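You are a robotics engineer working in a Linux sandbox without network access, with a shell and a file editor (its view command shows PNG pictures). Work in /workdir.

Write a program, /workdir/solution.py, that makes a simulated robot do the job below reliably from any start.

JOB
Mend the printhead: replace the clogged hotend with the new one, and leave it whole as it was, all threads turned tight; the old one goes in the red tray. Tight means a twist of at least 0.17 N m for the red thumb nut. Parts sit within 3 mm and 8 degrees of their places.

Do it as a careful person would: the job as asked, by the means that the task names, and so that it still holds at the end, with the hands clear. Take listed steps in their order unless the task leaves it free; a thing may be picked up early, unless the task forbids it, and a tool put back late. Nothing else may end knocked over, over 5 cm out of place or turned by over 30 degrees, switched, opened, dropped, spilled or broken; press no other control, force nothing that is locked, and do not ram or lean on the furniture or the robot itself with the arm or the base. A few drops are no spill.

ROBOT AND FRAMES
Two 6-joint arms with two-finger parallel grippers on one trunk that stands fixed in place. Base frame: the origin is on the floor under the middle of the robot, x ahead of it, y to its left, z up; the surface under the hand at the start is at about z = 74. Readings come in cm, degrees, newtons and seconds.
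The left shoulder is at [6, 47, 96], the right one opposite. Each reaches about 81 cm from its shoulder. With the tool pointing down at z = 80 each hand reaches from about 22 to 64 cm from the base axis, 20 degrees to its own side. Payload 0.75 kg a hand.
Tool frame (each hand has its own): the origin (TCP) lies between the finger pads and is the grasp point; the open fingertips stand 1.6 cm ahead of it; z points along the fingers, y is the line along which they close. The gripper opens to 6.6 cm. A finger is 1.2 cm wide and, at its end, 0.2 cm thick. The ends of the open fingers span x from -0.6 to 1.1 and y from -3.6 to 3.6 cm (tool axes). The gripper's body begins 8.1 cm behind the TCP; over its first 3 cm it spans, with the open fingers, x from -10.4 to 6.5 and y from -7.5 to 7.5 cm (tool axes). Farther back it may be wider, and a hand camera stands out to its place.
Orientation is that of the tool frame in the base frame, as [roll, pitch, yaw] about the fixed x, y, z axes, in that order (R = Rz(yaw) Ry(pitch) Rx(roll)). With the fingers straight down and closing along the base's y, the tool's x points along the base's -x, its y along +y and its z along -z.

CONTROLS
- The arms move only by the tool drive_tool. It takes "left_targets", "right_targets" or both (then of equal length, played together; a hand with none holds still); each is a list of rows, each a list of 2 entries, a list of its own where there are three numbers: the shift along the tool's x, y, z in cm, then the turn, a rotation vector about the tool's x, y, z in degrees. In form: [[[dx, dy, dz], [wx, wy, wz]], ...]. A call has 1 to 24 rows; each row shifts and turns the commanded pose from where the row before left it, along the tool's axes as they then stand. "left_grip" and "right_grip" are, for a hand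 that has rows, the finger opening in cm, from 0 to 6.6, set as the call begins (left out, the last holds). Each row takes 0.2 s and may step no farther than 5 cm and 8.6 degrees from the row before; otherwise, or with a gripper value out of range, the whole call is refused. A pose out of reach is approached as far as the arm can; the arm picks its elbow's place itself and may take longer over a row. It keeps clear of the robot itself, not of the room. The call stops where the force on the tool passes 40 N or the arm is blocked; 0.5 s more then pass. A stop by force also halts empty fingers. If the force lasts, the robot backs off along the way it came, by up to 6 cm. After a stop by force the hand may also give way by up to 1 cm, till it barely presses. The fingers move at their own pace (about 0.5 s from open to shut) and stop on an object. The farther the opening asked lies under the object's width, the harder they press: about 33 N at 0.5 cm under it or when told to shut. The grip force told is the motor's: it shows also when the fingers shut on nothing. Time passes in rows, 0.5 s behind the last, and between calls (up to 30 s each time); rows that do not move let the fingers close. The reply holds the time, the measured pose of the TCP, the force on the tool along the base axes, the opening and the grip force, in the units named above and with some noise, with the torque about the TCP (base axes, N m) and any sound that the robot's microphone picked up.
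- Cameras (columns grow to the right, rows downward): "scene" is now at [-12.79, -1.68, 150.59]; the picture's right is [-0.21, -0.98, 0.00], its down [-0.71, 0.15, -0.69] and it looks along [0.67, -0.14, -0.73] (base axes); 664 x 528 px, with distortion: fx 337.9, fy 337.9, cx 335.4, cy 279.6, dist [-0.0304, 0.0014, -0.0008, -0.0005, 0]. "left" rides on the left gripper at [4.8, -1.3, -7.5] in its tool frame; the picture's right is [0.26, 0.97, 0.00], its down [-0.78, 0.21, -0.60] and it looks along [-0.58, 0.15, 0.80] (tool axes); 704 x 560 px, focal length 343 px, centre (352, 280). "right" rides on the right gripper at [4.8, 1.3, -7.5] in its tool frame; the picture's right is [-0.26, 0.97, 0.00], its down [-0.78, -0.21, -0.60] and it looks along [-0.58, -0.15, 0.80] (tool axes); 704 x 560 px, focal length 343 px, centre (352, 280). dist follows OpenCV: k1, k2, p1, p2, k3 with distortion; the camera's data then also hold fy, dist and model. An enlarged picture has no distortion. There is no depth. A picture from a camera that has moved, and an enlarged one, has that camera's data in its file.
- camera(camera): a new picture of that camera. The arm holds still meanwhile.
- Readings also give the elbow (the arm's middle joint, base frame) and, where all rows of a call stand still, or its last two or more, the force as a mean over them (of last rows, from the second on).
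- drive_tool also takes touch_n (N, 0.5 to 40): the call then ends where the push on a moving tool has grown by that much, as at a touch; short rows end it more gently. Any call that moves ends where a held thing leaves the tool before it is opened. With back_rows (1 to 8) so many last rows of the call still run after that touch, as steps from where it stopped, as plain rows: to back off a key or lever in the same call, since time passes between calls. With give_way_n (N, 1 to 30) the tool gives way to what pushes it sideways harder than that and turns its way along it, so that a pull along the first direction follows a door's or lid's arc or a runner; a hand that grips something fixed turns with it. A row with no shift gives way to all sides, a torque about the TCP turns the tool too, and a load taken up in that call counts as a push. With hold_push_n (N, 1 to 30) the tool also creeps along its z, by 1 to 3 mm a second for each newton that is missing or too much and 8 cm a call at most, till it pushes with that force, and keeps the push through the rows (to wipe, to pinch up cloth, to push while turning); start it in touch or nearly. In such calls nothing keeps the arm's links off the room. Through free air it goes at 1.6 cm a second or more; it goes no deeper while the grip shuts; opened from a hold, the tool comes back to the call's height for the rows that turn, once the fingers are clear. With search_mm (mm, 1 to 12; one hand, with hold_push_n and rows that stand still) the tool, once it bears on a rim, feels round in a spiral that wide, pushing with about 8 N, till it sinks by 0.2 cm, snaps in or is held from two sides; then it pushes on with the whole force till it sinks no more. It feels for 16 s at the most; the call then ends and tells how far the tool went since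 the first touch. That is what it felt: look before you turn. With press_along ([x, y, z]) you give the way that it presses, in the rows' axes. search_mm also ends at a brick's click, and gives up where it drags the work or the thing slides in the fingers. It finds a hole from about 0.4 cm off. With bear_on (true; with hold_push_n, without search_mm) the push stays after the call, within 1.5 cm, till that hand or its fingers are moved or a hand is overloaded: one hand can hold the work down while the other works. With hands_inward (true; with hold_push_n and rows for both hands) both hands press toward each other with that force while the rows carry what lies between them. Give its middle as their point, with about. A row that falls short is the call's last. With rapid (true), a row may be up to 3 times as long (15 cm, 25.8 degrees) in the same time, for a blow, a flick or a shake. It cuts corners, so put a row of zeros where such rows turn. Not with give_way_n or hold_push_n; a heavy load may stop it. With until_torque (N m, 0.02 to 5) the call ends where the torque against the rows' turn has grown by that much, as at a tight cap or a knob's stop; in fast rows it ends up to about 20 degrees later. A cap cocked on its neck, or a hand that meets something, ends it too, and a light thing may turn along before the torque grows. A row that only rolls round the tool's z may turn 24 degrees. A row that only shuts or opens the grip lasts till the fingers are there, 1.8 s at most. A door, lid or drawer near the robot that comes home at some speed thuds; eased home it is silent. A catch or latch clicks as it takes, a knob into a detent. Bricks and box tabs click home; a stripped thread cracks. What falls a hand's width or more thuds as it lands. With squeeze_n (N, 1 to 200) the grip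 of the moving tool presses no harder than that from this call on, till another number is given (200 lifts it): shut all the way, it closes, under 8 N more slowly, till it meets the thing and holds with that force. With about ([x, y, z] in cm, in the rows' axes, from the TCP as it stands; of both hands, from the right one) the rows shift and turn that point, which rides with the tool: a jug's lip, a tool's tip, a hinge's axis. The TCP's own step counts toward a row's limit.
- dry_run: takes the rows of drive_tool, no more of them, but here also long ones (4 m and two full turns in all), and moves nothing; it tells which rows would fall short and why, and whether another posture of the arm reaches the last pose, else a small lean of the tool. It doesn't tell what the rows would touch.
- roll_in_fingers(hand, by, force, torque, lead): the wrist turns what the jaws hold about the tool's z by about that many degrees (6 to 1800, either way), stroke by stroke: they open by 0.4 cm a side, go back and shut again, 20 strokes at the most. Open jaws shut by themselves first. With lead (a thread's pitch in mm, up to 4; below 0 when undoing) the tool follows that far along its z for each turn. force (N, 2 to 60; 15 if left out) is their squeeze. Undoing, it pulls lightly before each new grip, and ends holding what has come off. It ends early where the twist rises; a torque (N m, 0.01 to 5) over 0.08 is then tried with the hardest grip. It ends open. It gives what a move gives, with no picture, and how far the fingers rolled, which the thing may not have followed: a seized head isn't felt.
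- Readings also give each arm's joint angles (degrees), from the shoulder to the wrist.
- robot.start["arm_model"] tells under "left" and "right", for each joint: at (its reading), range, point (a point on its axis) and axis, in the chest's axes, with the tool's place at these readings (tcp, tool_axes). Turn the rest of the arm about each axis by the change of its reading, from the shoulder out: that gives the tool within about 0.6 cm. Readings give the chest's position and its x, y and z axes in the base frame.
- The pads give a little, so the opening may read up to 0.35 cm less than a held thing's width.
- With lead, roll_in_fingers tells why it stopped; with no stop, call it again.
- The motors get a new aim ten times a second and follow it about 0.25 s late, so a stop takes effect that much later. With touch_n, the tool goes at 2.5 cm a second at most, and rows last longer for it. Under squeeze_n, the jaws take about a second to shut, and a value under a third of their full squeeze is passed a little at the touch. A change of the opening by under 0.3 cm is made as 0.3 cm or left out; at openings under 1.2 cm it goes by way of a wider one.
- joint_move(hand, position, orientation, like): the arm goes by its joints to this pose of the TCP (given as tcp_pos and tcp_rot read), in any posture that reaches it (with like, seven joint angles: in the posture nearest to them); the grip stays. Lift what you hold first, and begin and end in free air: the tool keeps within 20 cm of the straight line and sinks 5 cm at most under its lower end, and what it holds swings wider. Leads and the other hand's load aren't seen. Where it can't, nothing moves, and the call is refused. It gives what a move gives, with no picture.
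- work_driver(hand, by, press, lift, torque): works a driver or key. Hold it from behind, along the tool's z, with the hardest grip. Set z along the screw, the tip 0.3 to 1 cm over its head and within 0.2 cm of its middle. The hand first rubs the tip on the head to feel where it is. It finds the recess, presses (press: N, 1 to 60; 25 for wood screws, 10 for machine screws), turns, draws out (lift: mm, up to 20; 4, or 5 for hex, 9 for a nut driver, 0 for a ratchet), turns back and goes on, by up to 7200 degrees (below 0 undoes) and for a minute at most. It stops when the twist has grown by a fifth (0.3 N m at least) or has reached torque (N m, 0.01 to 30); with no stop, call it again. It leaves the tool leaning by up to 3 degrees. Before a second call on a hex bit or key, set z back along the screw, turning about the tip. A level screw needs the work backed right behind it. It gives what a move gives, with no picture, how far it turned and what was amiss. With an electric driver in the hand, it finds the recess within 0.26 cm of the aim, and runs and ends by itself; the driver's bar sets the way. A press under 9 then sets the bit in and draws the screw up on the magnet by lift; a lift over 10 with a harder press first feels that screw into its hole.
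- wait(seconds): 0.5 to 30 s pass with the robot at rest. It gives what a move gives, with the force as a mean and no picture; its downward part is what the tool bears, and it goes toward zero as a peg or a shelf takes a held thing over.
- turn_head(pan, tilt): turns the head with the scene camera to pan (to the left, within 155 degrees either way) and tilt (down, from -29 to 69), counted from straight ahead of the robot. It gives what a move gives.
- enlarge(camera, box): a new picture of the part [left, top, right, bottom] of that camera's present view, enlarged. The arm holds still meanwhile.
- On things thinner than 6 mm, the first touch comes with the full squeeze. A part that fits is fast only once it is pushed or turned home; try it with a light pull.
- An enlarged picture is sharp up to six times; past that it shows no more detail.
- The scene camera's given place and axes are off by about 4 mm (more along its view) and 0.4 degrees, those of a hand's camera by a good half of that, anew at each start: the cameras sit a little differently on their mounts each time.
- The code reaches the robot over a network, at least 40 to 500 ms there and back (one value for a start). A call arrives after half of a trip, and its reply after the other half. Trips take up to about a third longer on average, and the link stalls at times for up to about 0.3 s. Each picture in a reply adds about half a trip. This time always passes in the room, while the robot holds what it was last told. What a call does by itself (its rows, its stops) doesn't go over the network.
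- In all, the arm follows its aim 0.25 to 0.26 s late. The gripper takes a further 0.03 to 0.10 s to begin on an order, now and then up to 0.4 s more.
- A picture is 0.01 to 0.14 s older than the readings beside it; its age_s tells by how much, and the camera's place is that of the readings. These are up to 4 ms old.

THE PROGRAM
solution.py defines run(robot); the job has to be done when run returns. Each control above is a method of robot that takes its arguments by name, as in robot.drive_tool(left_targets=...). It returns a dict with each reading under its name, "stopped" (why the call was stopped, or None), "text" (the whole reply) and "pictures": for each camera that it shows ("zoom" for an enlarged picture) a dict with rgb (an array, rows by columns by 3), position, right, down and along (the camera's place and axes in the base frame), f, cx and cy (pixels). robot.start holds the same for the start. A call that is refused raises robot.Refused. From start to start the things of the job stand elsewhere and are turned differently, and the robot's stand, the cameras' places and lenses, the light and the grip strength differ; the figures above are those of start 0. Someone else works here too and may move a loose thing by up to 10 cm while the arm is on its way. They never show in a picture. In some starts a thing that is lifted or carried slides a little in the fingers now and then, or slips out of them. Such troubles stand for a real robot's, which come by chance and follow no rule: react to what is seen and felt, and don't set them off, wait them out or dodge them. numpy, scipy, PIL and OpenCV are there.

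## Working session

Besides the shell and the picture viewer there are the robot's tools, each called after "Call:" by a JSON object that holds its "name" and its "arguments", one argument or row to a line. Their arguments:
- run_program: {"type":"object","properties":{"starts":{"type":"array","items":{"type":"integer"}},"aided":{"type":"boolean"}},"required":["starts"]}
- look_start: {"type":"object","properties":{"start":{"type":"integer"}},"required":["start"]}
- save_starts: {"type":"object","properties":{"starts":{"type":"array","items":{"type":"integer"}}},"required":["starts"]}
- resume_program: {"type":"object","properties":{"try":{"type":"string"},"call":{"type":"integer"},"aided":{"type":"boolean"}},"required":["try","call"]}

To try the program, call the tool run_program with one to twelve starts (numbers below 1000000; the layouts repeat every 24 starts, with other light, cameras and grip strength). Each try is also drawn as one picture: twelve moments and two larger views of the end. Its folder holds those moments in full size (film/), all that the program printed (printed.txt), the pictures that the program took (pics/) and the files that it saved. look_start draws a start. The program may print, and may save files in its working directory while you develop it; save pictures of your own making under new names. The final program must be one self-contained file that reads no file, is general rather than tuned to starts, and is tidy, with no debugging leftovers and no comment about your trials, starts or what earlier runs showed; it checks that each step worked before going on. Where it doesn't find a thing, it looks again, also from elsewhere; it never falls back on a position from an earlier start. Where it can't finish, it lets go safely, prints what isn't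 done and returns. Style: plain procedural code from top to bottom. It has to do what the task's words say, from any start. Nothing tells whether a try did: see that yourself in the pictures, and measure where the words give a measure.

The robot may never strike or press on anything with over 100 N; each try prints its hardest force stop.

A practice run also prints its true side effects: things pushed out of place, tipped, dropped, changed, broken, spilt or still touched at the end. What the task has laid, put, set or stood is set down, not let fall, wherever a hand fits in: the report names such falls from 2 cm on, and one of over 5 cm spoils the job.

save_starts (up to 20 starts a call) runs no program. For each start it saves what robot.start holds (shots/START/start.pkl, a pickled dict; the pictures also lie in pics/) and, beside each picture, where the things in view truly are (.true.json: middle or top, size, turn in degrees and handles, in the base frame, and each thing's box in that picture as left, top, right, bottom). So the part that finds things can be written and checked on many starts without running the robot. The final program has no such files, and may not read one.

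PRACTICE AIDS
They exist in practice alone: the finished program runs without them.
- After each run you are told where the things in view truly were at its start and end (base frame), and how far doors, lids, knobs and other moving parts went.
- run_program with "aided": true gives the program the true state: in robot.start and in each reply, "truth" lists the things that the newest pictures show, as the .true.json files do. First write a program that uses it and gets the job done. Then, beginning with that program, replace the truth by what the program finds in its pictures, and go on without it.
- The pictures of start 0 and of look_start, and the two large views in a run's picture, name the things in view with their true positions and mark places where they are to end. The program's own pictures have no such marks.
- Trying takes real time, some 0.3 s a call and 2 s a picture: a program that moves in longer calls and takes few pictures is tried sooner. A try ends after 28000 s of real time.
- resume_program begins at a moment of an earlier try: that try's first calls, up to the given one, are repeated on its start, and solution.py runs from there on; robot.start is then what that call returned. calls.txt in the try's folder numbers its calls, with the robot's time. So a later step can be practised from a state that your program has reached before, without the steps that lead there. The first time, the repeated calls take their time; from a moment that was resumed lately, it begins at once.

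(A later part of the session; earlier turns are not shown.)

View /workdir/view/a.png

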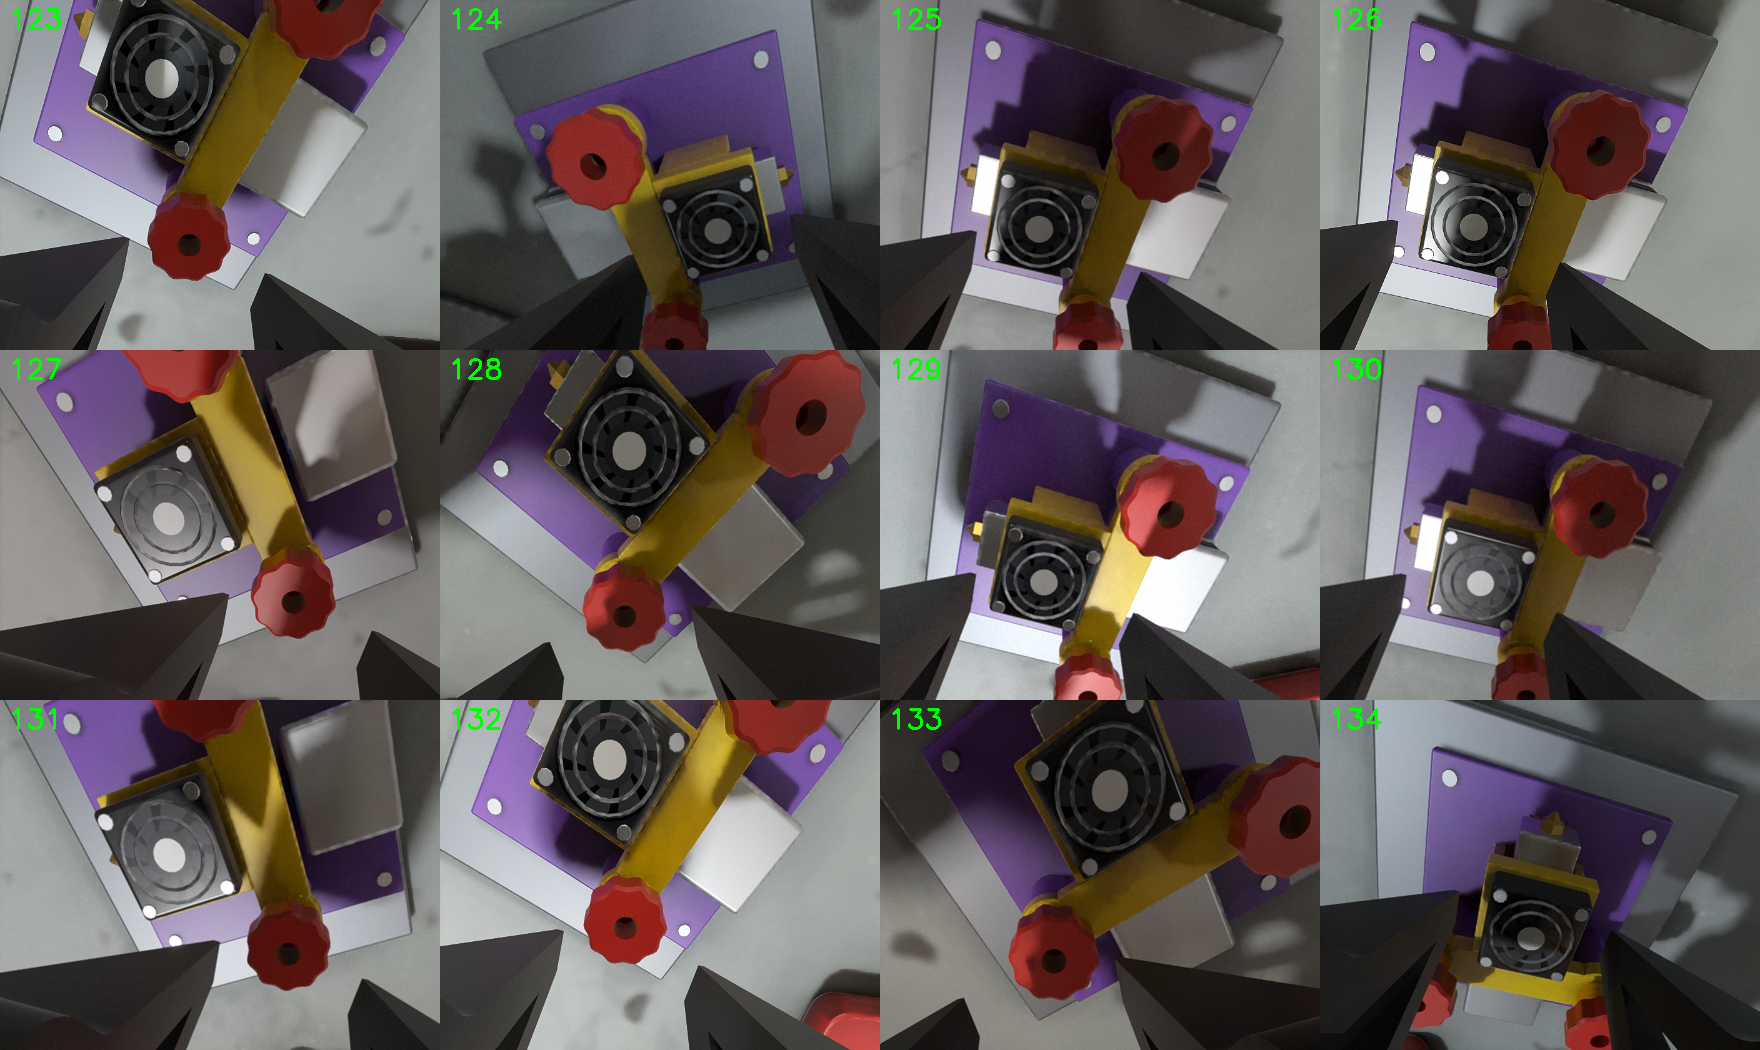

